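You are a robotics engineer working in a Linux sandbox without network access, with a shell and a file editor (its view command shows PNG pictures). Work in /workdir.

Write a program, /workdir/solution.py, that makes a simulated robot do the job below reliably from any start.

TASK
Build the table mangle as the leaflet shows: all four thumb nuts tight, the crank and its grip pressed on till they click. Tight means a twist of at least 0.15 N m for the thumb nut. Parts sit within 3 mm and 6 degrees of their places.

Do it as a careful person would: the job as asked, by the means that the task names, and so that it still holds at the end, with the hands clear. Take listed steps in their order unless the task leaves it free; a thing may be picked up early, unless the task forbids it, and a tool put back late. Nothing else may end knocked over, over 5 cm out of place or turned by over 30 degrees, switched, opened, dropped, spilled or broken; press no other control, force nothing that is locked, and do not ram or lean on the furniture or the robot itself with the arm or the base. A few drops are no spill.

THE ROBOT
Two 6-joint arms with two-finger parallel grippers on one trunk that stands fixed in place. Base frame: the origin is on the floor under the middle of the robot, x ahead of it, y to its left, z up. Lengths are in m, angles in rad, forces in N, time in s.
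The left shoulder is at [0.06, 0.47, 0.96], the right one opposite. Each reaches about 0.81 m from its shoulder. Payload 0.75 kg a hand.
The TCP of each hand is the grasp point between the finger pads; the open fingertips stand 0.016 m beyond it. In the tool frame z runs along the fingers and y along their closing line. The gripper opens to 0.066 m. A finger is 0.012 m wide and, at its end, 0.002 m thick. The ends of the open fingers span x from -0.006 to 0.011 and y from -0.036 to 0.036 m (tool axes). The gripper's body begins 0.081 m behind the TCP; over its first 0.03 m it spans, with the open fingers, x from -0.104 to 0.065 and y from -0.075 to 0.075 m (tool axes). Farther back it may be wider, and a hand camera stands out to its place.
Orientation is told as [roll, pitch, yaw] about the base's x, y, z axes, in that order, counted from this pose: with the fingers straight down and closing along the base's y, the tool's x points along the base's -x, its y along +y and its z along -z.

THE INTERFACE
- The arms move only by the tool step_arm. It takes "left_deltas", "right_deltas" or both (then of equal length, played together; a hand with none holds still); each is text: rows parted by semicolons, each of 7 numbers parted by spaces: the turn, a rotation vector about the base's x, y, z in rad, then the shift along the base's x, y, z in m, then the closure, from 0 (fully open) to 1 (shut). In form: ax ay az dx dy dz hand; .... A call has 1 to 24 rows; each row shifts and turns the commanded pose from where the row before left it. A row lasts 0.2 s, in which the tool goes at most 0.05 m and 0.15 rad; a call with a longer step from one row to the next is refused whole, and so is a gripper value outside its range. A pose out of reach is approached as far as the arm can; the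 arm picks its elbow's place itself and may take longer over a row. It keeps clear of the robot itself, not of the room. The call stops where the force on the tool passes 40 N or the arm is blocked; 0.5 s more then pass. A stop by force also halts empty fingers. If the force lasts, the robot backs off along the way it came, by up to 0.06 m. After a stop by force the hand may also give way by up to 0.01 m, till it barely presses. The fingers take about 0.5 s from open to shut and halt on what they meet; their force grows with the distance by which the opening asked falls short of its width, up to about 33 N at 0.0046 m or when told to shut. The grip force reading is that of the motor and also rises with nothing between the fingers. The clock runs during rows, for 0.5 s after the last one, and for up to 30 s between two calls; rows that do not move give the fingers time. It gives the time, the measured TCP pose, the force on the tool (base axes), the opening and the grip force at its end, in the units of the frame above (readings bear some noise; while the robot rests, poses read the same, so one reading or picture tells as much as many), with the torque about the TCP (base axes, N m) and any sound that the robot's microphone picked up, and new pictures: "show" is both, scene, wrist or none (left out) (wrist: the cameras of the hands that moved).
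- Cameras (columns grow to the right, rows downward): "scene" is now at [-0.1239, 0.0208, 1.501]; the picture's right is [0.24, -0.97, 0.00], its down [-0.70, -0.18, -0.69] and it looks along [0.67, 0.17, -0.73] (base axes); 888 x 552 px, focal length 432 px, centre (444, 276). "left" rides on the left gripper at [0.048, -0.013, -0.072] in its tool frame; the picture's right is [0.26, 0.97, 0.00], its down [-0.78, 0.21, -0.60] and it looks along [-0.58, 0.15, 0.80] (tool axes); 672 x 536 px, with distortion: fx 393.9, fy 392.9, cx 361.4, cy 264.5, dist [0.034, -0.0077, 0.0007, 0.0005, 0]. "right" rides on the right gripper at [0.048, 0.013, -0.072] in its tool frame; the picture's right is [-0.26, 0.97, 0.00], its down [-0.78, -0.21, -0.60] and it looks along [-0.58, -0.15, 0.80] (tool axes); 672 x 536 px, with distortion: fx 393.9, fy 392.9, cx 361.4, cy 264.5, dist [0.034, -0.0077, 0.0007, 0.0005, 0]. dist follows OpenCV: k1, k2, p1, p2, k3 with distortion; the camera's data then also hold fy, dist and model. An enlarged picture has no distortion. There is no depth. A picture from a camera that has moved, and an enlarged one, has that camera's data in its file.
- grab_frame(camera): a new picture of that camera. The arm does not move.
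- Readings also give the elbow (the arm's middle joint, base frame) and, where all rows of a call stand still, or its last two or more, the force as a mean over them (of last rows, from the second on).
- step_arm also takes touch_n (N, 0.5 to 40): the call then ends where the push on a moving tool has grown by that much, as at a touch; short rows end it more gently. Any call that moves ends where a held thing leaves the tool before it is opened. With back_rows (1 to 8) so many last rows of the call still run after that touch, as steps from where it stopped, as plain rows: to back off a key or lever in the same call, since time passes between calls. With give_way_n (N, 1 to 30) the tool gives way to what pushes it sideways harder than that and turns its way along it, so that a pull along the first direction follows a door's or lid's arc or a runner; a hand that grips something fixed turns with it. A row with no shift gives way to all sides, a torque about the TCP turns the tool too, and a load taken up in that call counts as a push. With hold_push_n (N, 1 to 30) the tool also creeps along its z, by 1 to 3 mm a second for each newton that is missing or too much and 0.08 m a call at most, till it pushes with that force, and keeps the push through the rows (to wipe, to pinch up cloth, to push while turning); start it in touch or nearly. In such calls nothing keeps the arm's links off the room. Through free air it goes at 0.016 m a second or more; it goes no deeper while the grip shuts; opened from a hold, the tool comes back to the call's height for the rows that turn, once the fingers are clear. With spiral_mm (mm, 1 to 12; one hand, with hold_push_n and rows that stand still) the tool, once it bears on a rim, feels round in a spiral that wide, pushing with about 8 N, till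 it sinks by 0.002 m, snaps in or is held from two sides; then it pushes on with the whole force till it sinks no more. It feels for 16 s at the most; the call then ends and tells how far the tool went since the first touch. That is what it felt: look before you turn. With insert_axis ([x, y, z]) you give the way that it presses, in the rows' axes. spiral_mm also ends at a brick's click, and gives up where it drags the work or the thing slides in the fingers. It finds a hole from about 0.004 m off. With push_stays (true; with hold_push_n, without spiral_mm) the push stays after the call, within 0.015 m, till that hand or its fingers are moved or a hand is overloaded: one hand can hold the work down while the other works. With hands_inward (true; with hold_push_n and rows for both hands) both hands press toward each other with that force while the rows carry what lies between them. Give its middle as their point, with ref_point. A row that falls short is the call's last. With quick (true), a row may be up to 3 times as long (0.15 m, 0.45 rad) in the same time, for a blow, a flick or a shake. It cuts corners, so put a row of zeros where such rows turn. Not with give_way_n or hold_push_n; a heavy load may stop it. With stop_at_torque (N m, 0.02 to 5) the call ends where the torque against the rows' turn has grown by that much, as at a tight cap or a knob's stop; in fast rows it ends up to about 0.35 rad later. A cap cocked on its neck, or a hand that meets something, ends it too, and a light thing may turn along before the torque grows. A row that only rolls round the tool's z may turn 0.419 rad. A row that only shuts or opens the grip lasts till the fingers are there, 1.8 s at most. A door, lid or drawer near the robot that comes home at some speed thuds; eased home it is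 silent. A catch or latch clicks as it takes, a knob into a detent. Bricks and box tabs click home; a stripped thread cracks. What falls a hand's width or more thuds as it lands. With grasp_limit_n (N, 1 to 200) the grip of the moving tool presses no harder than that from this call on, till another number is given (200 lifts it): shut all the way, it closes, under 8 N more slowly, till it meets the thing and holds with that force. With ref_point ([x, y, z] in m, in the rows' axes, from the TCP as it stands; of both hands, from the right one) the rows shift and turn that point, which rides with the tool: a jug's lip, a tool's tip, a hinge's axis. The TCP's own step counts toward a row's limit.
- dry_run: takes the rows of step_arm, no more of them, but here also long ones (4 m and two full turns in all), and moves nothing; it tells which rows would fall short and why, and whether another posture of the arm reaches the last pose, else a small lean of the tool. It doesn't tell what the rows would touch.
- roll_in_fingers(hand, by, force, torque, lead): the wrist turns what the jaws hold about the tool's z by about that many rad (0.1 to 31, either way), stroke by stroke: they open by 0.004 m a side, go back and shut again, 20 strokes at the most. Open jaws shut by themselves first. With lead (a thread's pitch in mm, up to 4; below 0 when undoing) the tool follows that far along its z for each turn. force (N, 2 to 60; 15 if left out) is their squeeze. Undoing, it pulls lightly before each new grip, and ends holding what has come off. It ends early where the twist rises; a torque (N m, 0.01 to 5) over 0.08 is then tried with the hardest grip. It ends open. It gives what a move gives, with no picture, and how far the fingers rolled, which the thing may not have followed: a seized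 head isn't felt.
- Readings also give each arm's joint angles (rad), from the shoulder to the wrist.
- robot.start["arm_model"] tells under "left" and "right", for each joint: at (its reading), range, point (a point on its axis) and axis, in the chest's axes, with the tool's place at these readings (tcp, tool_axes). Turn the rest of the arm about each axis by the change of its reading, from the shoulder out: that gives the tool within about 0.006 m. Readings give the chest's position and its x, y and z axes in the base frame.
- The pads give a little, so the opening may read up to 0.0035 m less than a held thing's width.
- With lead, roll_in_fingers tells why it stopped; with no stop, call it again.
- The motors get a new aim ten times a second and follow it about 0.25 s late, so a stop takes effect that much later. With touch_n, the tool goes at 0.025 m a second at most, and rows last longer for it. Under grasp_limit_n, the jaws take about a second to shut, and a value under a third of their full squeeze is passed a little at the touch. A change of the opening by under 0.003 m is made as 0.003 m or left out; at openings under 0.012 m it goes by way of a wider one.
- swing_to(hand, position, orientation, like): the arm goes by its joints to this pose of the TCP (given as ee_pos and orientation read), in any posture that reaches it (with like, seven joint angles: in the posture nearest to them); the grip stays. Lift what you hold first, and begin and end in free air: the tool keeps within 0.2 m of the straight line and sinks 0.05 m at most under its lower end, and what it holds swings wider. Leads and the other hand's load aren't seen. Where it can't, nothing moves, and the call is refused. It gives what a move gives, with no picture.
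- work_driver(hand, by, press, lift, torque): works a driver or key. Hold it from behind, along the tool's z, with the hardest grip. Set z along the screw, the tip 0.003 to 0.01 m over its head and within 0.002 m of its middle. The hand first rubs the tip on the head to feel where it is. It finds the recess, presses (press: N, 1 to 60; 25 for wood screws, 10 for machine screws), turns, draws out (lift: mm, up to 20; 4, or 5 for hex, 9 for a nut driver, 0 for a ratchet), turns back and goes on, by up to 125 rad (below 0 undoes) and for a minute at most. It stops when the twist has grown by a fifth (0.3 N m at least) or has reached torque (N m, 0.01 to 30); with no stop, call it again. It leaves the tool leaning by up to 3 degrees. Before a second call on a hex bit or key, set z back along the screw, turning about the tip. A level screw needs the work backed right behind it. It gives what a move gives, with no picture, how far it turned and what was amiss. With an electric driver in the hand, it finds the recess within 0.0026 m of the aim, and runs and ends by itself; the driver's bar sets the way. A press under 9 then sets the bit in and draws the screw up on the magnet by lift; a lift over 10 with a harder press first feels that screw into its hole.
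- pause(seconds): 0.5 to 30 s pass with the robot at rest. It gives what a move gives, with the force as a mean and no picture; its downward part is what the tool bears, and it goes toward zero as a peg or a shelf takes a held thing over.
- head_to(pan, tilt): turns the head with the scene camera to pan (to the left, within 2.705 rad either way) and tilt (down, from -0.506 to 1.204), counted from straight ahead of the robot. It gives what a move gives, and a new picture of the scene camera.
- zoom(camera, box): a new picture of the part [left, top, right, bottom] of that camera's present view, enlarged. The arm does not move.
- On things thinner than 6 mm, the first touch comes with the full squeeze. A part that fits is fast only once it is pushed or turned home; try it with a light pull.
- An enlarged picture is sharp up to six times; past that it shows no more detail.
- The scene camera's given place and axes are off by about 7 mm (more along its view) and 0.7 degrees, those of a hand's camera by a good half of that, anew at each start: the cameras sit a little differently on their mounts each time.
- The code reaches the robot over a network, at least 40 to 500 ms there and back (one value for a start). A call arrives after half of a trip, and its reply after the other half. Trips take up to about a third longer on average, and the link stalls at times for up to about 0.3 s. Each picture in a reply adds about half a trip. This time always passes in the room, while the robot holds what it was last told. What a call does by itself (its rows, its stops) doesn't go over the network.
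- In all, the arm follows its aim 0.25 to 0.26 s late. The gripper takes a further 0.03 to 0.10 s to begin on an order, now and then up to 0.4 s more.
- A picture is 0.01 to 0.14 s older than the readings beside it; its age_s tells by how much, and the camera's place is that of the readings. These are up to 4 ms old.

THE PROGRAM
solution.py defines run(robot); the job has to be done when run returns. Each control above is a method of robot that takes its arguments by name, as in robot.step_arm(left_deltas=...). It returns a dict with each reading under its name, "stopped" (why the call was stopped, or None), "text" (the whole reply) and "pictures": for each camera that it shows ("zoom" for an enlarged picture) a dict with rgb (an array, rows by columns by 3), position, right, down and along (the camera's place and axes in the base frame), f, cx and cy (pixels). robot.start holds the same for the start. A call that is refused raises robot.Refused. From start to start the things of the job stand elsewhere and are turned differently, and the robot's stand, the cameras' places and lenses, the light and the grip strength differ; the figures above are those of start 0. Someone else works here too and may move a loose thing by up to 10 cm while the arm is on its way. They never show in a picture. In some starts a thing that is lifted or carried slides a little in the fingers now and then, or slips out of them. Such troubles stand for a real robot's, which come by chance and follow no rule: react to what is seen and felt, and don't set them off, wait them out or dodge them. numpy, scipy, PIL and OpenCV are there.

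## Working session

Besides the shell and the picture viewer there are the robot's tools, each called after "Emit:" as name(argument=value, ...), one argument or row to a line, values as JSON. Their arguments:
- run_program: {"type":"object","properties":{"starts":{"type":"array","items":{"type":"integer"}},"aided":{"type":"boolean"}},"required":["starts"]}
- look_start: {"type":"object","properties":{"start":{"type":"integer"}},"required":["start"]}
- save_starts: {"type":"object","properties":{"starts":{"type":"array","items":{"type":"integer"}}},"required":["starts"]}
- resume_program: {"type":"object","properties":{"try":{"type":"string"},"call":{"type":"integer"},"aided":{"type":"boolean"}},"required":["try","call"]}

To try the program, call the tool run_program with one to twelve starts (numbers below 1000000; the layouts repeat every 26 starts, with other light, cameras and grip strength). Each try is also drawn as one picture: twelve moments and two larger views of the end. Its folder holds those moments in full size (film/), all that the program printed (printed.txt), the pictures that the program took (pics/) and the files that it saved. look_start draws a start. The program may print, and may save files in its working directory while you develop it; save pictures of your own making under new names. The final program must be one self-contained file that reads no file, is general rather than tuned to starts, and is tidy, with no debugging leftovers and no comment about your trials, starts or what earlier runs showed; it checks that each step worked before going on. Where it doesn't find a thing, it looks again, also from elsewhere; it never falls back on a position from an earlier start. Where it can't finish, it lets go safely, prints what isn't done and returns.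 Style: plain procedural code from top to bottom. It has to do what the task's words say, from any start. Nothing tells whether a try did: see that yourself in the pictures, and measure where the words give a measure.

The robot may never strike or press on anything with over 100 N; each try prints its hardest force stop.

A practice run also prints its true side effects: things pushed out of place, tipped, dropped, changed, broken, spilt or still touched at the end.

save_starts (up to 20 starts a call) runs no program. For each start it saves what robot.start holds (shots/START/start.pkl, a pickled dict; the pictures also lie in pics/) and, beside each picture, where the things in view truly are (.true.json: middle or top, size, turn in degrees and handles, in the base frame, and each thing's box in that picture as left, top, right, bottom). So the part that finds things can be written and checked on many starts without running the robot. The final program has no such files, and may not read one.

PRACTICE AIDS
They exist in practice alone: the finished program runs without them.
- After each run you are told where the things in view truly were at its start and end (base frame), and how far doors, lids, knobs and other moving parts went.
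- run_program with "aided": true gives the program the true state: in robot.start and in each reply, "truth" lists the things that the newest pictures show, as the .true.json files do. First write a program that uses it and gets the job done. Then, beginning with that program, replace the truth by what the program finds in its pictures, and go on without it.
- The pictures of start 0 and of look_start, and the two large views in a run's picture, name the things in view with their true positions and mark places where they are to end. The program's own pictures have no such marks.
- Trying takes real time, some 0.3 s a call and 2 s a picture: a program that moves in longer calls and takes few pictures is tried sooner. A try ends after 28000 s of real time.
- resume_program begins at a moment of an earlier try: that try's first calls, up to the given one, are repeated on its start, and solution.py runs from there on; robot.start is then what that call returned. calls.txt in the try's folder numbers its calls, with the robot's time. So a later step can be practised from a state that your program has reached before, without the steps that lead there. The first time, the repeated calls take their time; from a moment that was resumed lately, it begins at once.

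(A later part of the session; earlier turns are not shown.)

```bash
cd /workdir && cat src/10_math.py src/20_models.py src/25_parts.py
```

```text
"""Builds the table mangle from the parts on the bench.

Every part has a solid model. Pictures are matched against the models' edges, which tells where
the parts lie, where the hands truly are and how a part sits in the fingers.
"""
import os

os.environ.setdefault("OPENBLAS_NUM_THREADS", "1")

import cv2
import numpy as np
from scipy.linalg import block_diag
from scipy.sparse import csr_matrix
from scipy.spatial import ConvexHull, cKDTree

cv2.setNumThreads(1)
MM = 0.001
DEG = np.pi / 180
X, Y, Z = np.eye(3)
EDGE_KEYS = ("points", "along", "n1", "n2", "sharp", "length", "rank")


# ---------------------------------------------------------------- poses (4 x 4 matrices)

def unit(v):
    v = np.asarray(v, float)
    return v / np.maximum(np.linalg.norm(v, axis=-1, keepdims=True), 1e-12)


def norm(v):
    return float(np.linalg.norm(v))


def turn(vector):
    """The rotation matrix of a rotation vector."""
    return cv2.Rodrigues(np.asarray(vector, float))[0]


def turn_vector(R):
    axis = np.array([R[2, 1] - R[1, 2], R[0, 2] - R[2, 0], R[1, 0] - R[0, 1]]) / 2
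    sine, cosine = norm(axis), (np.trace(R) - 1) / 2
    if sine < 1e-4 and cosine < 0:
        return cv2.Rodrigues(np.ascontiguousarray(R))[0].ravel()
    return axis * (np.arctan2(sine, cosine) / sine if sine > 1e-9 else 1.0)


def turn_between(a, b):
    """The shortest rotation that takes direction a to direction b."""
    axis = np.cross(a, b)
    if norm(axis) < 1e-9:
        axis = np.cross(a, X if abs(a[0]) < 0.9 else Y)
    return turn(unit(axis) * angle_between(a, b))


def angle_between(a, b):
    return float(np.arccos(np.clip(unit(a) @ unit(b), -1, 1)))


def pose(at=(0, 0, 0), R=None):
    T = np.eye(4)
    T[:3, 3] = at
    if R is not None:
        T[:3, :3] = R
    return T


def spot(x, y, z, R=None):
    """A pose given in millimetres."""
    return pose(np.array([x, y, z]) * MM, R)


def inverse(T):
    return pose(-T[:3, :3].T @ T[:3, 3], T[:3, :3].T)


def carry(T, points):
    return np.asarray(points) @ T[:3, :3].T + T[:3, 3]


def nudge(step, pivot):
    """The motion that turns by step[3:] about the pivot and shifts it by step[:3]."""
    R = turn(step[3:])
    return pose(pivot + step[:3] - R @ pivot, R)


def step_of(motion, pivot):
    return np.r_[carry(motion, pivot) - pivot, turn_vector(motion[:3, :3])]


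def spread(shift, angle):
    """The covariance of a step, from its deviations in mm and degrees (one or three of each)."""
    return np.diag(np.r_[np.ones(3) * shift * MM, np.ones(3) * angle * DEG] ** 2)


# ---------------------------------------------------------------- solid models

def solid(corners):
    """The convex hull of corners (mm): its planes, and its edges with their two face normals."""
    corners = np.unique(np.round(np.asarray(corners, float), 6), axis=0) * MM
    hull = ConvexHull(corners)
    edges = []
    for face, (triangle, neighbours) in enumerate(zip(hull.simplices, hull.neighbors)):
        for k, other in enumerate(neighbours):
            n1, n2 = hull.equations[face, :3], hull.equations[other, :3]
            if other > face and n1 @ n2 < 0.9999:
                edges.append([corners[triangle[k - 1]], corners[triangle[k - 2]], n1, n2])
    distinct = np.unique(np.round(hull.equations, 4) + 0.0, axis=0, return_index=True)[1]
    return {"planes": hull.equations[distinct], "corners": corners[hull.vertices], "edges": np.array(edges)}


def block(x, y, z, top=0.0, foot=0.0, corner=0.0):
    """A box between the given bounds, its top, foot and upright corners bevelled."""
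    def outline(inset, height):
        (x0, x1), (y0, y1) = sorted(x), sorted(y)
        arc = np.linspace(0, np.pi / 2, 5)
        radius = max(corner - inset, 0.0)
        keep = inset + radius
        return [(cx + sx * radius * np.cos(a), cy + sy * radius * np.sin(a), height) for a in arc
                for cx, sx in ((x0 + keep, -1), (x1 - keep, 1)) for cy, sy in ((y0 + keep, -1), (y1 - keep, 1))]
    return solid(outline(foot, z[0]) + outline(0, z[0] + foot) + outline(0, z[1] - top) + outline(top, z[1]))


def circle(radius, centre, axis):
    count = 48 if radius > 12 else 32 if radius > 5 else 20
    a = np.arange(count)[:, None] * 2 * np.pi / count
    u = unit(np.cross(axis, X if abs(axis[0]) < 0.9 else Y))
    return np.asarray(centre) + radius * 1.003 * (np.cos(a) * u + np.sin(a) * np.cross(axis, u))


def rod(radius, ends, axis=Z, at=(0, 0, 0), bevels=(0, 0)):
    """A cylinder along an axis through a point, its two ends bevelled."""
    (a, b), (p, q) = ends, bevels
    profile = [(radius - p, a), (radius, a + p), (radius, b - q), (radius - q, b)]
    return solid(np.vstack([circle(r, np.asarray(at) + h * axis, axis) for r, h in profile]))


def mark(outline, normal):
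    """The edges of a closed outline (mm) on a face, such as the rim of a hole."""
    outline = np.asarray(outline, float) * MM
    return np.array([[a, b, normal, normal] for a, b in zip(outline, np.roll(outline, 1, 0))])


def hole(radius, centre, normal):
    return mark(circle(radius, centre, normal), normal)


def square(x, y, z):
    return mark([(x[0], y[0], z), (x[1], y[0], z), (x[1], y[1], z), (x[0], y[1], z)], Z)


def depth_in(body, points):
    """How deep points lie in a solid (below zero: outside)."""
    return -(points @ body["planes"][:, :3].T + body["planes"][:, 3]).max(axis=1)


def wire(solids, spacing):
    """Points along all edges of the solids, for finding collisions."""
    points = np.vstack([np.linspace(a, b, int(norm(b - a) / (spacing * MM)) + 2) for body in solids for a, b in body["edges"][:, :2]])
    return points[np.unique(np.round(points / (spacing * MM)), axis=0, return_index=True)[1]]


def shape(solids, marks=(), spacing=1.0):
    """A model: solids, and points along those of their edges that no other solid covers."""
    rows = []
    for index, edges in enumerate([body["edges"] for body in solids] + list(marks)):
        lengths = np.linalg.norm(edges[:, 1] - edges[:, 0], axis=1)
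        counts = np.maximum(1, np.round(lengths / (spacing * MM))).astype(int)
        share = np.concatenate([(np.arange(n) + 0.5) / n for n in counts])[:, None]
        a, b, n1, n2 = np.repeat(edges, counts, axis=0).transpose(1, 0, 2)
        points, free = a + share * (b - a), np.ones(len(a), bool)
        for other in solids[:index] + solids[index + 1:] if index < len(solids) else []:
            for out, back in ((n1, n2), (n2, n1)):
                free &= depth_in(other, points + 0.1 * MM * (out - 0.5 * unit(back - out * (out * back).sum(1)[:, None]))) < 0
        sharp = ((n1 * n2).sum(1) < 0.9) | (index >= len(solids))
        rows.append(np.c_[points, unit(b - a), n1, n2, sharp, np.repeat(lengths / counts, counts)][free])
    rows = np.vstack(rows)
    corners = np.vstack([body["corners"] for body in solids])
    low, high = corners.min(0), corners.max(0)
    return {"solids": solids, "points": rows[:, :3], "along": rows[:, 3:6], "n1": rows[:, 6:9], "n2": rows[:, 9:12],
            "sharp": rows[:, 12] > 0, "length": rows[:, 13], "rank": np.arange(len(rows)) * 0.6180339887 % 1,
            "corners": corners, "wire": wire(solids, 2 * spacing), "low": low, "high": high, "middle": (low + high) / 2, "radius": norm(high - low) / 2}


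def middle_of(thing):
    return carry(thing["pose"], thing["shape"]["middle"])


def gap_between(a, b, limit):
    """About how far two things are apart (below zero: how deep they overlap), limit at the most."""
    for p, q in ((a, b), (b, a)):
        middle = carry(inverse(q["pose"]), middle_of(p))
        if norm(middle - np.clip(middle, q["shape"]["low"], q["shape"]["high"])) > p["shape"]["radius"] + limit:
            return limit
    for p, q in ((a, b), (b, a)):
        points = carry(inverse(q["pose"]) @ p["pose"], p["shape"]["wire"])
        points = points[np.all((points > q["shape"]["low"] - limit) & (points < q["shape"]["high"] + limit), axis=1)]
        for body in q["shape"]["solids"] if len(points) else ():
            limit = min(limit, -depth_in(body, points).max())
    return limit


def gap_to(thing, others, limit):
    for other in others:
        limit = gap_between(thing, other, max(limit, 0.0)) if limit > 0 else limit
    return limit


# ---------------------------------------------------------------- the bench, the parts and the hands (mm)
# Parts are drawn as they stand in the finished mangle: x to the back, y to the left, z up.

BOTH = (-1, 1)


def span(half, middle=0.0):
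    return middle - half, middle + half


def frame_leg(side):
    return solid([(side * x, s * y, z) for s in BOTH for x, y, z in (
        (8.6, 8, 36), (36, 8, 36), (8.6, 8, 141.2), (36, 8, 141.2), (9.8, 6.8, 143), (34.8, 6.8, 143))])


def roller(stub):
    return shape([rod(20, span(80), Y, bevels=(2, 2)), rod(8, (80, 113), Y), rod(8, (-113, -80), Y)]
                 + [rod(4, (-133, -113), Y, bevels=(0.5, 0))] * stub, spacing=1.5)


def pan():
    """The pan: four walls, a floor, and the edges of its rounded outline."""
    walls = [block(span(0.7, s * 48.3), span(77), (0, 19.6)) for s in BOTH] + [block(span(48), span(0.7, s * 77.3), (0, 19.6)) for s in BOTH]
    hull = shape([block(span(49), span(78), (0, 19.6), foot=1.3, corner=5)], spacing=1.5)
    return dict(shape(walls + [block(span(48), span(77), (0, 1.5))], spacing=2), **{key: hull[key] for key in EDGE_KEYS})


def finger(side):
    """A finger, its pad in the plane y = 0. Only the outline near its tip is matched in pictures."""
    wedge = solid([(x, side * y, 16) for x in (-1.55, 8.35) for y in (0.14, 1.86)]
                  + [(x, side * y, -36) for x in (-19.8, 18.75) for y in (5.1, 24.7)])
    root = solid([(x, side * y, z) for z, xs, ys in ((-36, (-20, 20), (5, 26)), (-42, (-27, 27), (5, 31)), (-52, (-28, 28), (5, 33)),
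                                                     (-70, (-24, 24), (5, 33))) for x in xs for y in ys])
    model = shape([wedge, root], spacing=0.8)
    keep = model["points"][:, 2] > -22 * MM
    return dict(model, **{key: model[key][keep] for key in EDGE_KEYS if key != "sharp"}, sharp=np.zeros(keep.sum(), bool))


SHAPES = {
    "board": shape([block((-230.4, 69.8), span(369.8), (-10, 0))], spacing=3),
    "holders": shape(
        [block(span(43, 5.2), span(15, y), (0, 14.1)) for y in (255, 330)]
        + [block(span(3.3, x + s * 12.4), span(4.9, y), (0, 26.3), top=0.6) for x in (-121.2, -191.2) for y in (-100, 100) for s in BOTH]
        + [block(span(9.1, x), span(4.9, y), (0, 16)) for x in (-121.2, -191.2) for y in (-100, 100)]
        + [rod(4.6, (0, 9.4), at=(35.3, -347, 0)), block((-18.4, -8.8), span(7.8, -347), (0, 13.5))],
        [square(span(37, 5.2), span(9, y), 14.11) for y in (255, 330)], spacing=1.5),
    "base": shape(
        [block(span(59.8), span(112.3), (3.5, 16.2), top=1.5, corner=1.6)]
        + [block(span(41.6), span(13.5, s * 95), (16.2, 36), top=1.3) for s in BOTH]
        + [block(span(2, s * 53.3), span(49.7), (16.2, 21.2), top=1) for s in BOTH],
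        [square(span(37.6), span(9.5, s * 95), 36.01) for s in BOTH], spacing=1.5),
    "drip pan": pan(),
    "frame": shape([block(span(36), span(8), (0, 36))] + [frame_leg(s) for s in BOTH]
                   + [rod(3, (143, 158), at=(s * 24, 0, 0), bevels=(0, 0.9)) for s in BOTH], spacing=1.0),
    "lower bearing": shape(
        [block(span(8.05), span(13.6), (0, 15.9))]
        + [block((s * 8.05, s * 16), (t * 8.6, t * 13.6), (0, 15.9)) for s in BOTH for t in BOTH]
        + [block((s * 8.6, s * 16), (t * 8.6, t * 13.6), (15.9, 22.7), top=1.2) for s in BOTH for t in BOTH], spacing=0.7),
    "upper bearing": shape(
        [block(span(8.05), span(13.6), (6.8, 22.8)), rod(3, (22.8, 31.8), bevels=(0, 0.9))]
        + [block((s * 8.05, s * 16), (t * 8.6, t * 13.6), (6.8, 22.8)) for s in BOTH for t in BOTH]
        + [block((s * 8.6, s * 16), (t * 8.6, t * 13.6), (0, 6.8), foot=1.2) for s in BOTH for t in BOTH], spacing=0.7),
    "drive roller": roller(1),
    "top roller": roller(0),
    "buffer": shape([block(span(7.9), span(13.9), (0, 17.6))], [hole(3.85, (0, 0, 17.6), Z), hole(3.85, (0, 0, 0), -Z)], spacing=0.7),
    "top bar": shape(
        [block(span(35.9), (s * 83.1, s * 106.9), (0, 7.8)) for s in BOTH]
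        + [block(span(14.7), span(83.1), (0, 7.7)), block(span(8), span(61.5), (7.7, 26), top=2)],
        [hole(3.95, (s * 24, t * 95, 7.8), Z) for s in BOTH for t in BOTH], spacing=1.2),
    "thumb nut": shape([rod(8.05, (0, 3.8)), rod(10.8, (3.8, 14.9))], [hole(3.95, (0, 0, 14.9), Z), hole(3.95, (0, 0, 0), -Z)], spacing=0.7),
    "crank": shape([rod(11, (-22, 0), Y), block(span(6.6), (-21.7, -14.4), (-58, -6), foot=0.7, corner=0.7),
                    rod(3.9, (-46, -21.7), Y, (0, 0, -51.7), (0.6, 0))],
                   [hole(5.3, (0, 0, 0), Y), hole(5.3, (0, -22, 0), -Y)], spacing=0.7),
    "grip": shape([solid(np.vstack([circle(r, y * Y, Y) for r, y in ((11, 0), (11, -37), (8, -40))]))], [hole(5.1, (0, 0, 0), Y)], spacing=0.7),
    "table": shape([block((-236, 330), span(388), (-40, -10))], spacing=8),
    "leaflet": shape([solid([(x + back, y, z) for x, z in ((84, -10), (176, 288)) for y in (-232, 204) for back in (0, 40)])], spacing=8),
    "palm": shape([block((-36, 40), span(76), (-94, -66)), block((42, 66), span(12), (-91, -68)), block((-28, 28), span(28), (-140, -94)),
                   solid([(x, y, z) for y in span(29) for x, z in ((-28, -108), (-28, -125), (-66, -128), (-106, -107), (-93, -83), (-55, -100))])],
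                  spacing=4),
    "wrist": shape([block(span(38), span(36), (-222, -135))], spacing=6),
    "forearm": shape([block(span(30), span(38), (-110, 15)), block(span(27), span(30), (-300, -110))], spacing=8),
    "upper arm": shape([block((-65, 35), span(45), (0, 340))], spacing=12),
    "platform": shape([block((-300, 183), span(700), (-170, -124))] + [rod(72, (-124, 25), at=(60, s * 470, 0)) for s in BOTH], spacing=8),
    "left finger": finger(1),
    "right finger": finger(-1),
}


# ---------------------------------------------------------------- what is known of each kind of part

def spins(axis, count):
    return [turn(axis * 2 * np.pi * k / count) for k in range(count)]


def around(axis, centres, width, depth, cost=0.0):
    """Pinches across a cylinder, from all sides."""
    return [(centre, R @ X, width, depth, cost) for centre in centres for R in spins(axis, 24)[:12]]


# count; colour; the turns that leave it looking the same; the directions that point down when it
# lies stably; where its holder keeps it; and its pinches: middle (mm), closing line, width (mm), how
# far the fingertips pass that middle (mm), cost.
KINDS = {
    "drip pan": dict(
        count=1, colour="steel", same=spins(Z, 2), downs=[-Z], homes=[],
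        pinches=[((s * 48.3, y, 10), X, 1.4, 2, abs(y) / 60) for s in BOTH for y in (-55, -28, 0, 28, 55)]
        + [((x, s * 77.3, 10), Y, 1.4, 2, 0.7 + abs(x) / 60) for s in BOTH for x in (-25, 0, 25)]),
    "frame": dict(
        count=2, colour="green", same=spins(Z, 2), downs=[-Z, Y], homes=[spot(5.2, y, 0) for y in (255, 330)],
        pinches=[((s * 21, 0, z), Y, 16, 2, cost) for s in BOTH for z, cost in ((110, 0), (95, 0.2))]),
    "lower bearing": dict(
        count=2, colour="brass", same=spins(Z, 2), downs=[-Z, Z, Y, X], homes=[],
        pinches=[((0, 0, 8.5), Y, 27.2, 1, 0), ((0, 0, 9.5), X, 16.1, 1, 1), ((0, 0, 5), Y, 27.2, 1, 0.5)]),
    "upper bearing": dict(
        count=2, colour="cream", same=spins(Z, 2), downs=[-Z, Y, X], homes=[],
        pinches=[((0, 0, 14), Y, 27.2, 1, 0), ((0, 0, 16), X, 16.1, 1, 1)]),
    "drive roller": dict(
        count=1, colour="blue", same=spins(Y, 24), axis=Y, downs=[-Z], homes=[spot(-191.2, 0, 24)],
        pinches=[pinch for y in (-28, -14, 0, 14, 28) for pinch in around(Y, [(0, y, 0)], 40, 5, abs(y) / 25)]),
    "top roller": dict(
        count=1, colour="cream", same=spins(Y, 24), axis=Y, downs=[-Z], homes=[spot(-121.2, 0, 24)],
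        pinches=[pinch for y in (-28, -14, 0, 14, 28) for pinch in around(Y, [(0, y, 0)], 40, 5, abs(y) / 25)]),
    "buffer": dict(
        count=2, colour="red", same=spins(Z, 2) + [turn(np.pi * X), turn(np.pi * Y)], downs=[-Z, X, Y], homes=[],
        pinches=[((0, 0, 8.8), Y, 27.8, 1, 0), ((0, 0, 8.8), X, 15.8, 1, 0.3), ((0, 0, 8.8), Z, 17.6, 1, 0.3)]),
    "top bar": dict(
        count=1, colour="green", same=spins(Z, 2), downs=[-Z], homes=[],
        pinches=[((0, y, 15), X, 16, 1, abs(y) / 25) for y in (-30, -15, 0, 15, 30)]),
    "thumb nut": dict(
        count=4, colour="black", same=spins(Z, 24), axis=Z, downs=[-Z, Z, X], homes=[],
        pinches=around(Z, [(0, 0, 9)], 21.6, 1.5)),
    "crank": dict(
        count=1, colour="steel", same=[np.eye(3)], downs=[unit([1, 0, -0.076]), unit([-1, 0, -0.076]), Y],
        homes=[spot(35.3, -347, 0, np.column_stack([-Y, -Z, X]))],
        pinches=around(Y, [(0, -11, 0)], 22, 2.5) + around(Y, [(0, -7, 0)], 22, 2.5, 0.4)
        + around(Y, [(0, -31, -51.7)], 7.8, 1.5, 2.5) + [((0, -18, -22), X, 13.2, 2, 2), ((0, -18, -24), Y, 7.3, 3, 2)]),
    "grip": dict(
        count=1, colour="red", same=spins(Y, 24), axis=Y, downs=[-Z, Y], homes=[],
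        pinches=around(Y, [(0, -22, 0)], 22, 2.5) + around(Y, [(0, -29, 0)], 22, 2.5, 0.4)),
}


def thing_at(name, T, **more):
    return dict(name=name, shape=SHAPES[name], pose=T, **more)


def centred(name, R, middle):
    """The pose of a part that is turned by R and has its middle at the given point."""
    return pose(middle - R @ SHAPES[name]["middle"], R)


def lying_turns(name, count):
    """The orientations in which a part lies stably, count to a full turn about the vertical."""
    kind = KINDS[name]
    return [yaw @ turn_between(down, -Z) for down in kind["downs"]
            for yaw in spins(Z, count)[:1 if abs(kind.get("axis", 0 * Z) @ down) > 0.9 else count]]


def turn_apart(name, A, B):
    """The angle between two orientations of a part, its symmetry aside."""
    kind = KINDS[name]
    if "axis" in kind:
        return angle_between(A @ kind["axis"], B @ kind["axis"])
    return min(norm(turn_vector(A.T @ B @ same)) for same in kind["same"])
```

```bash
cd /workdir && cat src/30_vision.py src/40_find.py
```

```text
# ---------------------------------------------------------------- pictures

def view_of(picture):
    """A picture without distortion, with its camera's pose."""
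    rgb, f, cx, cy = np.ascontiguousarray(picture["rgb"]), picture["f"], picture["cx"], picture["cy"]
    valid = np.ones(rgb.shape[:2], np.uint8)
    if "dist" in picture:
        lens = np.array([[f, 0, cx], [0, picture["fy"], cy], [0, 0, 1]])
        plain = np.array([[f, 0, cx], [0, f, cy], [0, 0, 1]])
        maps = cv2.initUndistortRectifyMap(lens, np.array(picture["dist"], float), None, plain, rgb.shape[1::-1], cv2.CV_32FC1)
        rgb, valid = cv2.remap(rgb, *maps, cv2.INTER_CUBIC), cv2.remap(valid, *maps, cv2.INTER_NEAREST)
    u, _, vt = np.linalg.svd(np.column_stack([picture["right"], picture["down"], picture["along"]]))
    told = pose(picture["position"], u @ vt)
    valid = cv2.erode(valid, np.ones((7, 7), np.uint8), borderValue=0)
    return {"rgb": rgb, "valid": valid, "f": f, "centre": np.array([cx, cy]) - 0.5, "told": told, "pose": told, "smooth": {}}


def project(view, points):
    local = carry(inverse(view["pose"]), points)
    return view["centre"] + view["f"] * local[..., :2] / np.maximum(local[..., 2:], 0.005), local[..., 2]


def sight_line(view, pixel):
    return unit(view["pose"][:3, :3] @ np.r_[(np.asarray(pixel) - view["centre"]) / view["f"], 1])


def smoothed(view, blur):
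    """The picture with its dark tones lifted, blurred by so many pixels."""
    if blur not in view["smooth"]:
        tones = np.log(np.arange(256, dtype=np.float32) + 45) * 110
        view["smooth"][blur] = cv2.GaussianBlur(tones[view["rgb"]], (0, 0), blur)
    return view["smooth"][blur]


def hidden(view, points, pixels, things):
    """Which points the things hide from the camera."""
    out = np.zeros(len(points), bool)
    if not len(points):
        return out
    low, high = pixels.min(0), pixels.max(0)
    for thing in things:
        model, back = thing["shape"], inverse(thing["pose"])
        middle, distance = project(view, middle_of(thing))
        reach = 2 * view["f"] * model["radius"] / max(distance - model["radius"], 1e-4)
        if not in_view(view, thing) or np.any(middle + reach < low) or np.any(middle - reach > high):
            continue
        eye, local = carry(back, view["pose"][:3, 3]), carry(back, points)
        local = local + unit(eye - local) * 0.25 * MM
        for body in model["solids"]:
            outline, depth = project(view, carry(thing["pose"], body["corners"]))
            near = ~out
            if depth.min() > 0.006:
                near &= np.all((pixels >= outline.min(0)) & (pixels <= outline.max(0)), axis=1)
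            if near.any() and depth.max() > 0:
                normals, offsets = body["planes"][:, :3], body["planes"][:, 3] + 0.04 * MM - thing.get("margin", 0)
                start, end = local[near] @ normals.T + offsets, normals @ eye + offsets
                crossing = start / np.where(np.abs(start - end) < 1e-12, 1e-12, start - end)
                enter = np.where(start > 0, np.where(end < start, crossing, 9), 0).max(axis=1)
                leave = np.where((end > 0) & (start <= 0), crossing, 1).min(axis=1)
                out[near] = (enter < leave) & (end.max() > 0)
    return out


def visible_edges(view, group, others, gap):
    """Points on the edges of a group of things that the view shows, about gap pixels apart.

    Gives the points, their edges' normals in the picture (outward on an outline), whether they lie
    on an outline, and the thing that each belongs to.
    """
    found, height, width = [np.zeros((0, 9))], *view["valid"].shape
    for index, thing in enumerate(group):
        if not in_view(view, thing):
            continue
        model, T = thing["shape"], thing["pose"]
        to_eye = carry(inverse(T), view["pose"][:3, 3]) - model["points"]
        distance = np.linalg.norm(to_eye, axis=1)
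        f1, f2 = (model["n1"] * to_eye).sum(1) / distance, (model["n2"] * to_eye).sum(1) / distance
        outline = (f1 > 0) != (f2 > 0)
        keep = (outline | (np.minimum(f1, f2) > 0.08) & model["sharp"]) & (model["rank"] * gap * distance < model["length"] * view["f"])
        points, along = carry(T, model["points"][keep]), model["along"][keep] @ T[:3, :3].T
        outward = (model["n1"] + model["n2"])[keep] @ T[:3, :3].T
        pixels, depth = project(view, points)
        tangent = project(view, points + along * 1e-4)[0] - pixels
        normals = unit(tangent[:, ::-1] * [1, -1])
        normals *= np.where(((project(view, points + outward * 1e-4)[0] - pixels) * normals).sum(1) < 0, -1, 1)[:, None]
        column, row = np.clip(np.round(pixels), 0, [width - 1, height - 1]).astype(int).T
        good = (depth > 0.02) & (view["valid"][row, column] > 0) & (np.linalg.norm(tangent, axis=1) * depth > 0.25e-4 * view["f"])
        found.append(np.c_[points, normals, outline[keep], np.full(len(points), index), pixels][good])
    found = np.vstack(found)
    found = found[~hidden(view, found[:, :3], found[:, 7:], list(group) + list(others))]
    return found[:, :3], found[:, 3:5], found[:, 5] > 0, found[:, 6].astype(int)


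def edge_candidates(view, pixels, normals, reach):
    """For each pixel the strongest edges across its normal: their offsets and strengths (0 to 1)."""
    blur = 0.7 if reach < 8 else 1.2 if reach < 20 else 2.0
    stride = 0.5 if reach < 8 else 1.0
    offsets = np.arange(-reach - 1, reach + 1.01, stride)
    line = pixels[:, None] + offsets[None, :, None] * normals[:, None]
    image, tangents = smoothed(view, blur), normals[:, None, ::-1] * [1, -1]
    slopes = [np.gradient(cv2.remap(image, (line + side * blur * tangents).astype(np.float32), None, cv2.INTER_CUBIC,
                                    borderMode=cv2.BORDER_REPLICATE), stride, axis=1) for side in (-2.0, 0.0, 2.0)]
    slope = np.linalg.norm(sum(slopes) / 3, axis=2) - 0.25 * np.linalg.norm(slopes[0] - slopes[2], axis=2)
    left, middle, right = slope[:, :-2], slope[:, 1:-1], slope[:, 2:]
    peaks = np.where((middle > left) & (middle >= right), np.maximum(middle - 0.6, 0), 0)
    best = np.argsort(-peaks, axis=1)[:, :5]
    left, middle, right, peaks = (np.take_along_axis(a, best, 1) for a in (left, middle, right, peaks))
    exact = 0.5 * (left - right) / np.minimum(left - 2 * middle + right, -1e-6)
    return offsets[1:-1][best] + stride * np.clip(exact, -0.5, 0.5), peaks / (peaks + 4.0 / blur)


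def edge_slopes(view, points, normals, pivot):
    """How far a step about the pivot moves the points across their edges, in pixels."""
    R = view["pose"][:3, :3]
    local = (points - view["pose"][:3, 3]) @ R
    across = np.c_[normals, -(normals * local[:, :2]).sum(1) / local[:, 2]] * view["f"] / local[:, 2:] @ R.T
    return np.c_[across, np.cross(points - pivot, across)]


def in_view(view, thing):
    local, radius = carry(inverse(view["pose"]), middle_of(thing)), thing["shape"]["radius"]
    low, high = -view["centre"] / view["f"], (view["valid"].shape[::-1] - view["centre"]) / view["f"]
    return bool(np.all(local[:2] - low * local[2] > -radius * np.hypot(1, low)) and np.all(high * local[2] - local[:2] > -radius * np.hypot(1, high)))


def match(views, things, others=(), rig=None, reaches=(10, 4), steps=None, gap=5.0):
    """Moves things till their edges lie on those in the pictures, each as far as its "cov" allows.

    The rig, a hand or the head, may move as well and takes along the views and things that ride on
    it. steps[0] is the rig's step about its pivot and steps[1:] are those of the things about their
    middles. Each thing gets a score, the share of its edge points that found an edge.
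    """
    rig = rig or {"pivot": np.zeros(3)}
    steps = np.zeros((len(things) + 1, 6)) if steps is None else steps.copy()
    pivots = [rig["pivot"]] + [middle_of(thing) for thing in things]
    free = [k for k, item in enumerate([rig] + things) if "cov" in item]
    weight = block_diag(*[np.linalg.inv(([rig] + things)[k]["cov"]) for k in free])
    riding = np.array([thing.get("rides", False) for thing in things], int)
    seen, hits, owners = 0 * weight, np.zeros(0), np.zeros(0, int)
    for reach in tuple(reaches) + (None,):
        lift = nudge(steps[0], pivots[0])
        here = [ridden(dict(thing, pose=nudge(step, pivot) @ thing["pose"]), lift) for thing, step, pivot in zip(things, steps[1:], pivots[1:])]
        shifted = [ridden(view, lift) for view in views]
        if reach is None:
            break
        data = []
        for view in shifted:
            screens = [ridden(thing, lift) for thing in list(others) + view.get("screens", [])]
            points, normals, _, owner = visible_edges(view, here, screens, gap if reach < 8 else 1.5 * gap)
            if len(points):
                slopes = np.zeros((len(points), len(steps), 6))
                slopes[:, 0] = edge_slopes(view, points, normals, pivots[0] + steps[0, :3]) * (riding[owner] - view.get("rides", 0))[:, None]
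                slopes[np.arange(len(points)), owner + 1] = edge_slopes(view, points, normals, np.array([middle_of(t) for t in here])[owner])
                data.append((slopes[:, free].reshape(len(points), -1), owner, *edge_candidates(view, project(view, points)[0], normals, reach)))
        if not data:
            continue
        slopes, owners, offsets, strengths = (np.concatenate(part) for part in zip(*data))
        step = np.zeros(len(weight))
        for width in np.geomspace(reach / 2, max(0.7, reach / 7), 7):
            share = strengths * np.exp(-0.5 * ((offsets - (slopes @ step)[:, None]) / width) ** 2)
            total = share.sum(1) + 1e-9
            trust = total / (total + 0.2) * np.minimum(total, 1) / (2 * width) ** 2
            seen = slopes.T @ (slopes * trust[:, None])
            step = np.linalg.solve(seen + weight, slopes.T @ (trust * (share * offsets).sum(1) / total) - weight @ steps[free].ravel())
        steps[free] += step.reshape(-1, 6)
        hits = (strengths * np.exp(-0.5 * (offsets - (slopes @ step)[:, None]) ** 2)).max(axis=1)
    covs = np.linalg.inv(seen + weight)
    covs = {k: covs[6 * n:6 * n + 6, 6 * n:6 * n + 6] for n, k in enumerate(free)}
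    counts = np.bincount(owners, minlength=len(things))
    scores = np.bincount(owners, hits, len(things)) / np.maximum(counts, 1)
    return {"steps": steps, "things": here, "views": shifted, "covs": covs, "scores": scores, "counts": counts, "lift": lift,
            "score": hits.sum() / (len(hits) + 5), "strain": float(steps[free].ravel() @ weight @ steps[free].ravel())}


def ridden(item, lift):
    return dict(item, pose=lift @ item["pose"]) if item.get("rides") else item


def edge_fields(image, blur=1.0):
    """How strongly each pixel lies on an edge, as the cosine and sine of twice the edge's angle."""
    gx, gy = cv2.Sobel(image, -1, 1, 0) / 8, cv2.Sobel(image, -1, 0, 1) / 8
    xx, xy, yy = (gx * gx).sum(2), (gx * gy).sum(2), (gy * gy).sum(2)
    power = np.sqrt(xx + yy) + 1e-6
    return [cv2.GaussianBlur(a / power / (power + 6), (0, 0), blur) for a in (xx - yy, 2 * xy)]


def fields_of(view, scale):
    if ("fields", scale) not in view["smooth"]:
        view["smooth"]["fields", scale] = edge_fields(smoothed(view, 0.7 if scale == 1 else 0.6 * scale)[::scale, ::scale])
    return view["smooth"]["fields", scale]


def best_shifts(view, group, others, reach, count):
    """The shifts in the picture, of up to reach pixels, at which the group's edges meet most edges."""
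    scale = max(1, int(round(reach / 20)))
    points, normals, _, _ = visible_edges(view, group, others, 3.0 * scale)
    if len(points) < 8:
        return []
    half = int(reach / scale) + 1
    fields = [np.pad(field, (half, half + 1)) for field in fields_of(view, scale)]
    total = np.zeros((2 * half + 1,) * 2, np.float32)
    for (u, v), (nx, ny) in zip(np.round(project(view, points)[0] / scale).astype(int), normals):
        window = np.s_[v:v + 2 * half + 1, u:u + 2 * half + 1]
        total += (nx * nx - ny * ny) * fields[0][window] + 2 * nx * ny * fields[1][window]
    rows, columns = np.nonzero(total == cv2.dilate(total, np.ones((5, 5), np.uint8)))
    order = np.argsort(-total[rows, columns])[:count]
    return [(total[rows[k], columns[k]] / len(points), (np.array([columns[k], rows[k]]) - half) * scale) for k in order]


def search(view, things, others=(), rig=None, count=3):
    """Like match, from several starts. What may be far off is the rig or, with none, the one thing."""
    points = visible_edges(view, things, others, 8.0)[0]
    if len(points) < 4:
        return match([view], things, others, rig, (4,))
    cov, pivot, row, sign = (rig["cov"], rig["pivot"], 0, -1) if rig else (things[0]["cov"], middle_of(things[0]), 1, 1)
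    slopes = np.stack([sign * edge_slopes(view, points, np.tile(axis, (len(points), 1)), pivot) for axis in np.eye(2)], axis=1)
    common = slopes.mean(0)
    gain = cov @ common.T @ np.linalg.inv(common @ cov @ common.T + np.eye(2))
    reach = min(3 * np.sqrt(np.linalg.eigvalsh(common @ cov @ common.T)[-1]), 160)
    rest = np.linalg.cholesky(cov - gain @ common @ cov + 1e-12 * np.eye(6))
    _, sizes, modes = np.linalg.svd(slopes.reshape(-1, 6) @ rest / np.sqrt(len(points)), full_matrices=False)
    starts = []
    for share in (0, -1, 1, -2, 2)[:1 if sizes[0] < 3 else 3 if sizes[0] < 6 else 5] if reach > 6 else ():
        steps = np.zeros((len(things) + 1, 6))
        steps[row] = share * rest @ modes[0]
        bent = match([view], things, others, rig, (), steps)
        for value, shift in best_shifts(bent["views"][0], bent["things"], [ridden(t, bent["lift"]) for t in others], reach, count):
            start = steps.copy()
            start[row] += gain @ shift
            starts.append((value, start))
    starts.sort(key=lambda start: -start[0])
    starts = [start for value, start in starts[:count] if value > 0.75 * starts[0][0]] or [None]
    reaches = (int(np.clip(2.5 * sizes[0], 8, 30)), 8, 4)[int(sizes[0] < 4):]
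    return max((match([view], things, others, rig, reaches, start) for start in starts), key=lambda fit: fit["score"] - 0.002 * fit["strain"])


def scatter(views, thing, others, count=4):
    """Like match for one thing, from the best of many random steps within its "cov"."""
    rng, pivot, root = np.random.default_rng(0), middle_of(thing), np.linalg.cholesky(thing["cov"] + 1e-12 * np.eye(6))
    edges = [(view, *visible_edges(view, [thing], list(others) + view.get("screens", []), 9.0)[:2]) for view in views]
    steps = rng.standard_normal((1, 2400, 6)) * rng.choice([0.4, 0.8, 1.3], (1, 2400, 1)) @ root.T
    for scale, keep in ((4, 24), (2, 1)):
        values = np.zeros(steps.shape[:2])
        for view, points, normals in edges:
            swung = np.cross(steps[..., None, 3:], points - pivot)
            pixels = project(view, points + steps[..., None, :3] + swung + np.cross(steps[..., None, 3:], swung) / 2)[0]
            (nx, ny), (cosine, sine) = normals.T, fields_of(view, scale)
            column, row = np.moveaxis(np.clip(np.round(pixels / scale), 0, np.array(sine.shape[::-1]) - 1).astype(int), -1, 0)
            values += cosine[row, column] @ (nx * nx - ny * ny) + sine[row, column] @ (2 * nx * ny)
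        order = np.argsort(-values, axis=1)[:, :keep]
        best, values = np.take_along_axis(steps, order[..., None], 1).reshape(-1, 6), np.take_along_axis(values, order, 1).ravel()
        steps = best[:, None] + 0.12 * rng.standard_normal((len(best), 60, 6)) @ root.T
    starts = [np.zeros(6)]
    for step in best[np.argsort(-values)]:
        if len(starts) <= count and all(norm((step - start) * np.repeat([1, thing["shape"]["radius"]], 3)) > 2 * MM for start in starts):
            starts.append(step)
    return max((match(views, [thing], others, None, (10, 6, 4), np.array([0 * start, start])) for start in starts),
               key=lambda fit: fit["score"] - 0.002 * fit["strain"])


def silhouette(view, things, scale=1):
    """The pixels that the things cover."""
    mask = np.zeros(view["valid"][::scale, ::scale].shape, np.uint8)
    for thing in things:
        for body in thing["shape"]["solids"] if in_view(view, thing) else ():
            pixels, depth = project(view, carry(thing["pose"], body["corners"]))
            if depth.max() > 0.01:
                cv2.fillConvexPoly(mask, cv2.convexHull(np.round(pixels / scale * 8).astype(np.int32)), 1, shift=3)
    return mask


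# ---------------------------------------------------------------- finding loose parts

RESTING = spread((1.5, 1.5, 0.25), (0.4, 0.4, 4))
LEANING = spread(2.5, 6)
TEMPLATES = {}


def ramp(values, low, high):
    return np.clip((values - low) / (high - low), 0, 1)


def colour_masks(view, things):
    """How well each pixel has each of the parts' colours, judged against the wood of the board."""
    tones = np.log(cv2.GaussianBlur(view["rgb"], (0, 0), 1.0).astype(np.float32) + 8)
    warm = (tones[..., 0] - tones[..., 2] > 0.3) & (view["valid"] > 0)
    bare = warm & (silhouette(view, things[:1]) > silhouette(view, [t for t in things[1:] if t["name"] != "table"]))
    tones = tones - (np.median(tones[bare], axis=0) if bare.sum() > 2000 else [5.25, 5.05, 4.6])
    light, red, yellow = tones.mean(2), tones[..., 0] - tones[..., 1], tones[..., 1] - tones[..., 2]
    grey = ramp(yellow, -0.08, -0.22) * ramp(red - 0.4 * yellow, -0.2, -0.1) * ramp(red, 0.45, 0.3) * ramp(yellow, -0.75, -0.6)
    return {"brass": ramp(yellow + 0.12 * light, 0.14, 0.34), "red": ramp(red, 0.35, 0.6) * ramp(yellow, 0.4, 0.2),
            "green": ramp(red, -0.28, -0.4) * ramp(yellow, -0.42, -0.3), "blue": ramp(yellow, -0.6, -0.8), "steel": grey,
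            "cream": grey * ramp(light, -0.7, -0.3),
            "black": np.maximum(grey * ramp(light, -0.2, -0.6), ramp(light, -1.1, -1.6) * ramp(yellow, 0.45, 0.25) * ramp(np.abs(red), 0.5, 0.3))}


def sphere(count):
    k = np.arange(count) + 0.5
    z, a = 1 - 2 * k / count, k * np.pi * (3 - np.sqrt(5))
    return np.c_[np.sqrt(1 - z * z) * np.cos(a), np.sqrt(1 - z * z) * np.sin(a), z]


SIGHTS = sphere(200)


def template(name, sight):
    """80 edge points of a part as seen along one of the SIGHTS: place, normal, whether on the outline."""
    if (name, sight) not in TEMPLATES:
        model, R = SHAPES[name], turn_between(Z, SIGHTS[sight])
        view = {"pose": pose(model["middle"] - SIGHTS[sight] * model["radius"] * 15, R), "f": 1500.0,
                "centre": np.array([120.0, 120.0]), "valid": np.ones((240, 240), np.uint8)}
        points, normals, outline, _ = visible_edges(view, [thing_at(name, np.eye(4))], [], 4.0)
        inside = cv2.erode(silhouette(view, [thing_at(name, np.eye(4))]), np.ones((5, 5), np.uint8))
        column, row = np.round(project(view, points)[0] + 2 * normals).astype(int).T
        rows = np.c_[points - model["middle"], normals @ R[:, :2].T, outline & (inside[row, column] == 0)]
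        TEMPLATES[name, sight] = rows[np.linspace(0, len(rows) - 1, 80).astype(int)]
    return TEMPLATES[name, sight]


def on_level(view, pixel, height):
    eye, line = view["pose"][:3, 3], sight_line(view, pixel)
    return eye + line * (height - eye[2]) / min(line[2], -0.05)


def likely_turns(view, name, mask, free, centre, turns, count):
    """Of the given orientations, the few that best explain the picture near centre, with their pixels."""
    half, slack, (pixel, depth) = 27, 14, project(view, centre)
    scale = 24 * depth / (view["f"] * SHAPES[name]["radius"])
    size = 2 * (half + slack) + 1
    warp = np.c_[scale * np.eye(2), half + slack - scale * pixel]
    image = smoothed(view, max(0.7, round(0.5 / scale, 1)))
    image, mask, free = (cv2.warpAffine(a, warp, (size, size), borderMode=cv2.BORDER_REPLICATE) for a in (image, mask, free))
    mask = cv2.GaussianBlur(mask, (0, 0), 1.3)
    fields = np.stack(edge_fields(image, 0.8) + [-0.2 * cv2.Sobel(mask, -1, 1, 0), -0.2 * cv2.Sobel(mask, -1, 0, 1)]) * free
    windows = np.lib.stride_tricks.sliding_window_view(fields, (2 * slack + 1,) * 2, axis=(1, 2)).reshape(-1, (2 * slack + 1) ** 2)
    turns = np.array(turns)
    rows = np.array([template(name, sight) for sight in np.argmax(unit(centre - view["pose"][:3, 3]) @ turns @ SIGHTS.T, axis=1)])
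    points = centre + rows[..., :3] @ turns.transpose(0, 2, 1)
    pixels = project(view, points)[0]
    nx, ny = np.moveaxis(unit(project(view, points + 1e-4 * rows[..., 3:6] @ turns.transpose(0, 2, 1))[0] - pixels), 2, 0)
    column, row = np.moveaxis(np.clip(np.round((pixels - pixel) * scale).astype(int) + half, 0, 2 * half), 2, 0)
    outline = rows[..., 6] / np.maximum(rows[..., 6].mean(1, keepdims=True), 0.2)
    weights = np.stack([nx * nx - ny * ny, 2 * nx * ny, nx * outline, ny * outline], axis=2).astype(np.float32)
    cells = (row * (2 * half + 1) + column)[..., None] + np.arange(4) * (2 * half + 1) ** 2
    values = csr_matrix((weights.ravel(), cells.ravel(), np.arange(len(turns) + 1) * 320), (len(turns), len(windows))) @ windows / 80
    best, found = values.max(1), []
    for k in np.argsort(-best)[:40 * count]:
        if len(found) < count and best[k] > 0.8 * best.max() and all(turn_apart(name, turns[k], R) > 25 * DEG for R, _ in found):
            shift = np.array(divmod(values[k].argmax(), 2 * slack + 1))[::-1] - slack
            found.append((turns[k], pixel + shift / scale))
    return found


def come_to_rest(view, thing, supports):
    """Slides a thing along the line of sight till it lies on something."""
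    line, corners = unit(middle_of(thing) - view["pose"][:3, 3]), carry(thing["pose"], thing["shape"]["corners"])
    line = line / -min(line[2], -0.2)
    lowest = pose(line * (corners[:, 2].min() + 10 * MM)) @ thing["pose"]
    low, high = 0.0, 0.0
    while high < 40 * MM and gap_to(dict(thing, pose=pose(-line * high) @ lowest), supports, MM) < -0.7 * MM:
        low, high = high, high + 2.5 * MM
    for _ in range(4 if high else 0):
        half = (low + high) / 2
        low, high = (half, high) if gap_to(dict(thing, pose=pose(-line * half) @ lowest), supports, MM) < -0.7 * MM else (low, half)
    T = pose(-line * (high + 0.6 * MM * (high > 0))) @ lowest
    return dict(thing, pose=T)


def rating(view, thing, score, mask, free):
    """How well a fitted thing explains the picture: by its edges and by its colour."""
    inside = silhouette(view, [thing])
    reach = 1 + 2 * int(0.12 * np.sqrt(inside.sum()) + 1)
    shown, near = inside * free, (cv2.dilate(inside, np.ones((reach, reach), np.uint8)) - inside) * free
    agreement = (mask * shown).sum() / (shown.sum() + (mask * near).sum() + 1)
    return float(score * np.sqrt(agreement) * min(1.0, shown.sum() / (0.7 * inside.sum() + 1)) ** 0.5)


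def fitted(view, thing, things, mask, free):
    fit = match([view], [thing], things, None, (max(5, int(thing["shape"]["radius"] * 0.15 * view["f"] / project(view, middle_of(thing))[1])), 6, 4), gap=3.0)
    thing = fit["things"][0]
    return dict(thing, rating=rating(view, thing, fit["score"], mask, free) - 0.03 * thing["leaning"])


def identify(view, name, pixel, things, mask, free, thorough=True):
    """The pose of a part of this kind that best explains the picture around a pixel."""
    kind, found = KINDS[name], []
    centre = on_level(view, pixel, min(SHAPES[name]["high"] - SHAPES[name]["low"]) / 2)
    for R, at in likely_turns(view, name, mask, free, centre, lying_turns(name, 48), 4):
        thing = thing_at(name, centred(name, R, on_level(view, at, centre[2])), cov=spread((3, 3, 0.25), (0.4, 0.4, 8)), leaning=False)
        found.append(fitted(view, come_to_rest(view, thing, things), things, mask, free))
    best = max(found, key=lambda thing: thing["rating"], default={"rating": 0})
    crowd = [t for t in things if t["name"] not in ("board", "table")]
    may_lean = found and (abs(edge_distance(centre)) < SHAPES[name]["radius"] or gap_to(best, crowd, 2 * MM) < 2 * MM)
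    if best["rating"] > 0.15 and (may_lean or thorough and best["rating"] < 0.4) and SHAPES[name]["radius"] < 0.05:
        turns = ([turn_between(kind["axis"], axis) for axis in sphere(400)] if "axis" in kind else
                 [yaw @ turn_between(down, -Z) for down in sphere(150) for yaw in spins(Z, 24)])
        for R, at in likely_turns(view, name, mask, free, centre, turns, 5):
            thing = thing_at(name, centred(name, R, on_level(view, at, centre[2])), cov=spread(2, 10), leaning=True)
            for _ in range(2):
                thing = fitted(view, come_to_rest(view, thing, things), things, mask, free)
            found.append(thing)
    return max(found, key=lambda thing: thing["rating"], default=None)


def edge_distance(point):
    """How far within the board's outline a point lies."""
    board = SHAPES["board"]
    return float(np.min(np.r_[point[:2] - board["low"][:2], board["high"][:2] - point[:2]]))


def blobs(view, name, mask, count):
    """The pixels around which the mask has about as much of its colour as such a part shows."""
    model, distance = SHAPES[name], project(view, on_level(view, np.array(mask.shape[::-1]) / 2, 0))[1]
    size = model["radius"] * view["f"] / distance
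    step = max(1, int(size / 8))
    density = cv2.GaussianBlur(cv2.blur(mask, (step, step))[::step, ::step], (0, 0), 0.45 * size / step, borderType=cv2.BORDER_CONSTANT)
    sides = np.sort(model["high"] - model["low"])
    least = 0.1 * min(1.0, sides[0] * sides[2] / model["radius"] ** 2)
    rows, columns = np.nonzero((density == cv2.dilate(density, np.ones((7, 7), np.uint8))) & (density > least))
    peaks = [np.array([columns[k], rows[k]]) * float(step) for k in np.argsort(-density[rows, columns])[:count]]
    if model["radius"] > 0.03:
        _, _, boxes, _ = cv2.connectedComponentsWithStats(cv2.morphologyEx((mask > 0.5).astype(np.uint8), cv2.MORPH_CLOSE, np.ones((5, 5), np.uint8)))
        boxes = [box for box in boxes[1:] if 0.9 * size < np.hypot(box[2], box[3]) < 3 * size and box[4] > least * size ** 2]
        peaks = [box[:2] + box[2:4] / 2 for box in boxes[:count]] + peaks[:count - 2]
    return peaks


def missing(things):
    return [name for name, kind in KINDS.items() for _ in range(kind["count"] - sum(t["name"] == name for t in things))]


def find_parts(views, things, screens):
    """Adds to things the parts that are missing from them and that the views show."""
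    masks = [colour_masks(view, things + screens) for view in views]
    zone = thing_at("table", np.eye(4))
    zones = [silhouette(view, [zone, dict(zone, pose=spot(0, 0, 28))]) for view in views]
    for names in (("frame", "drive roller", "top roller", "top bar", "drip pan"),
                  ("buffer", "grip", "lower bearing", "upper bearing", "thumb nut", "crank")):
        found, names = [], [name for name in names if name in missing(things)]
        for view, colours, zone in zip(views, masks, zones):
            solid_things = [t for t in things + screens if t["name"] not in ("board", "table")]
            free = (view["valid"] > silhouette(view, [t for t in solid_things if t["name"] not in ("holders", "leaflet", "drip pan")])).astype(np.float32)
            unexplained = zone * (1 - cv2.dilate(silhouette(view, solid_things), np.ones((5, 5), np.uint8))) * view["valid"]
            for name in names:
                mask, at_home = colours[KINDS[name]["colour"]].astype(np.float32), 0
                for home in KINDS[name]["homes"]:
                    thing = thing_at(name, home, cov=spread((1, 1, 0.25), (0.4, 0.4, 1.5)), leaning=False)
                    if in_view(view, thing) and view["valid"][tuple(np.clip(project(view, middle_of(thing))[0].astype(int), 0, np.array(mask.shape[::-1]) - 1))[::-1]]:
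                        found.append(fitted(view, thing, [t for t in things if t["name"] != "holders"] + screens, mask, free))
                        found[-1]["rating"] *= 1.2
                        at_home += found[-1]["rating"] > 0.4
                if at_home < KINDS[name]["count"]:
                    found += [identify(view, name, pixel, things + screens, mask, free) for pixel in blobs(view, name, mask * unexplained, KINDS[name]["count"] + 3)]
        new = []
        for thing in sorted(filter(None, found), key=lambda thing: -thing["rating"]):
            if thing["rating"] > 0.25 and thing["name"] in missing(things) and gap_to(thing, [t for t in things if t["name"] in KINDS], MM) > -3 * MM \
                    and all(norm(middle_of(thing) - middle_of(other)) > 15 * MM for other in new):
                new.append(dict(thing, cov=LEANING if thing["leaning"] else RESTING))
                things.append(new[-1])
```

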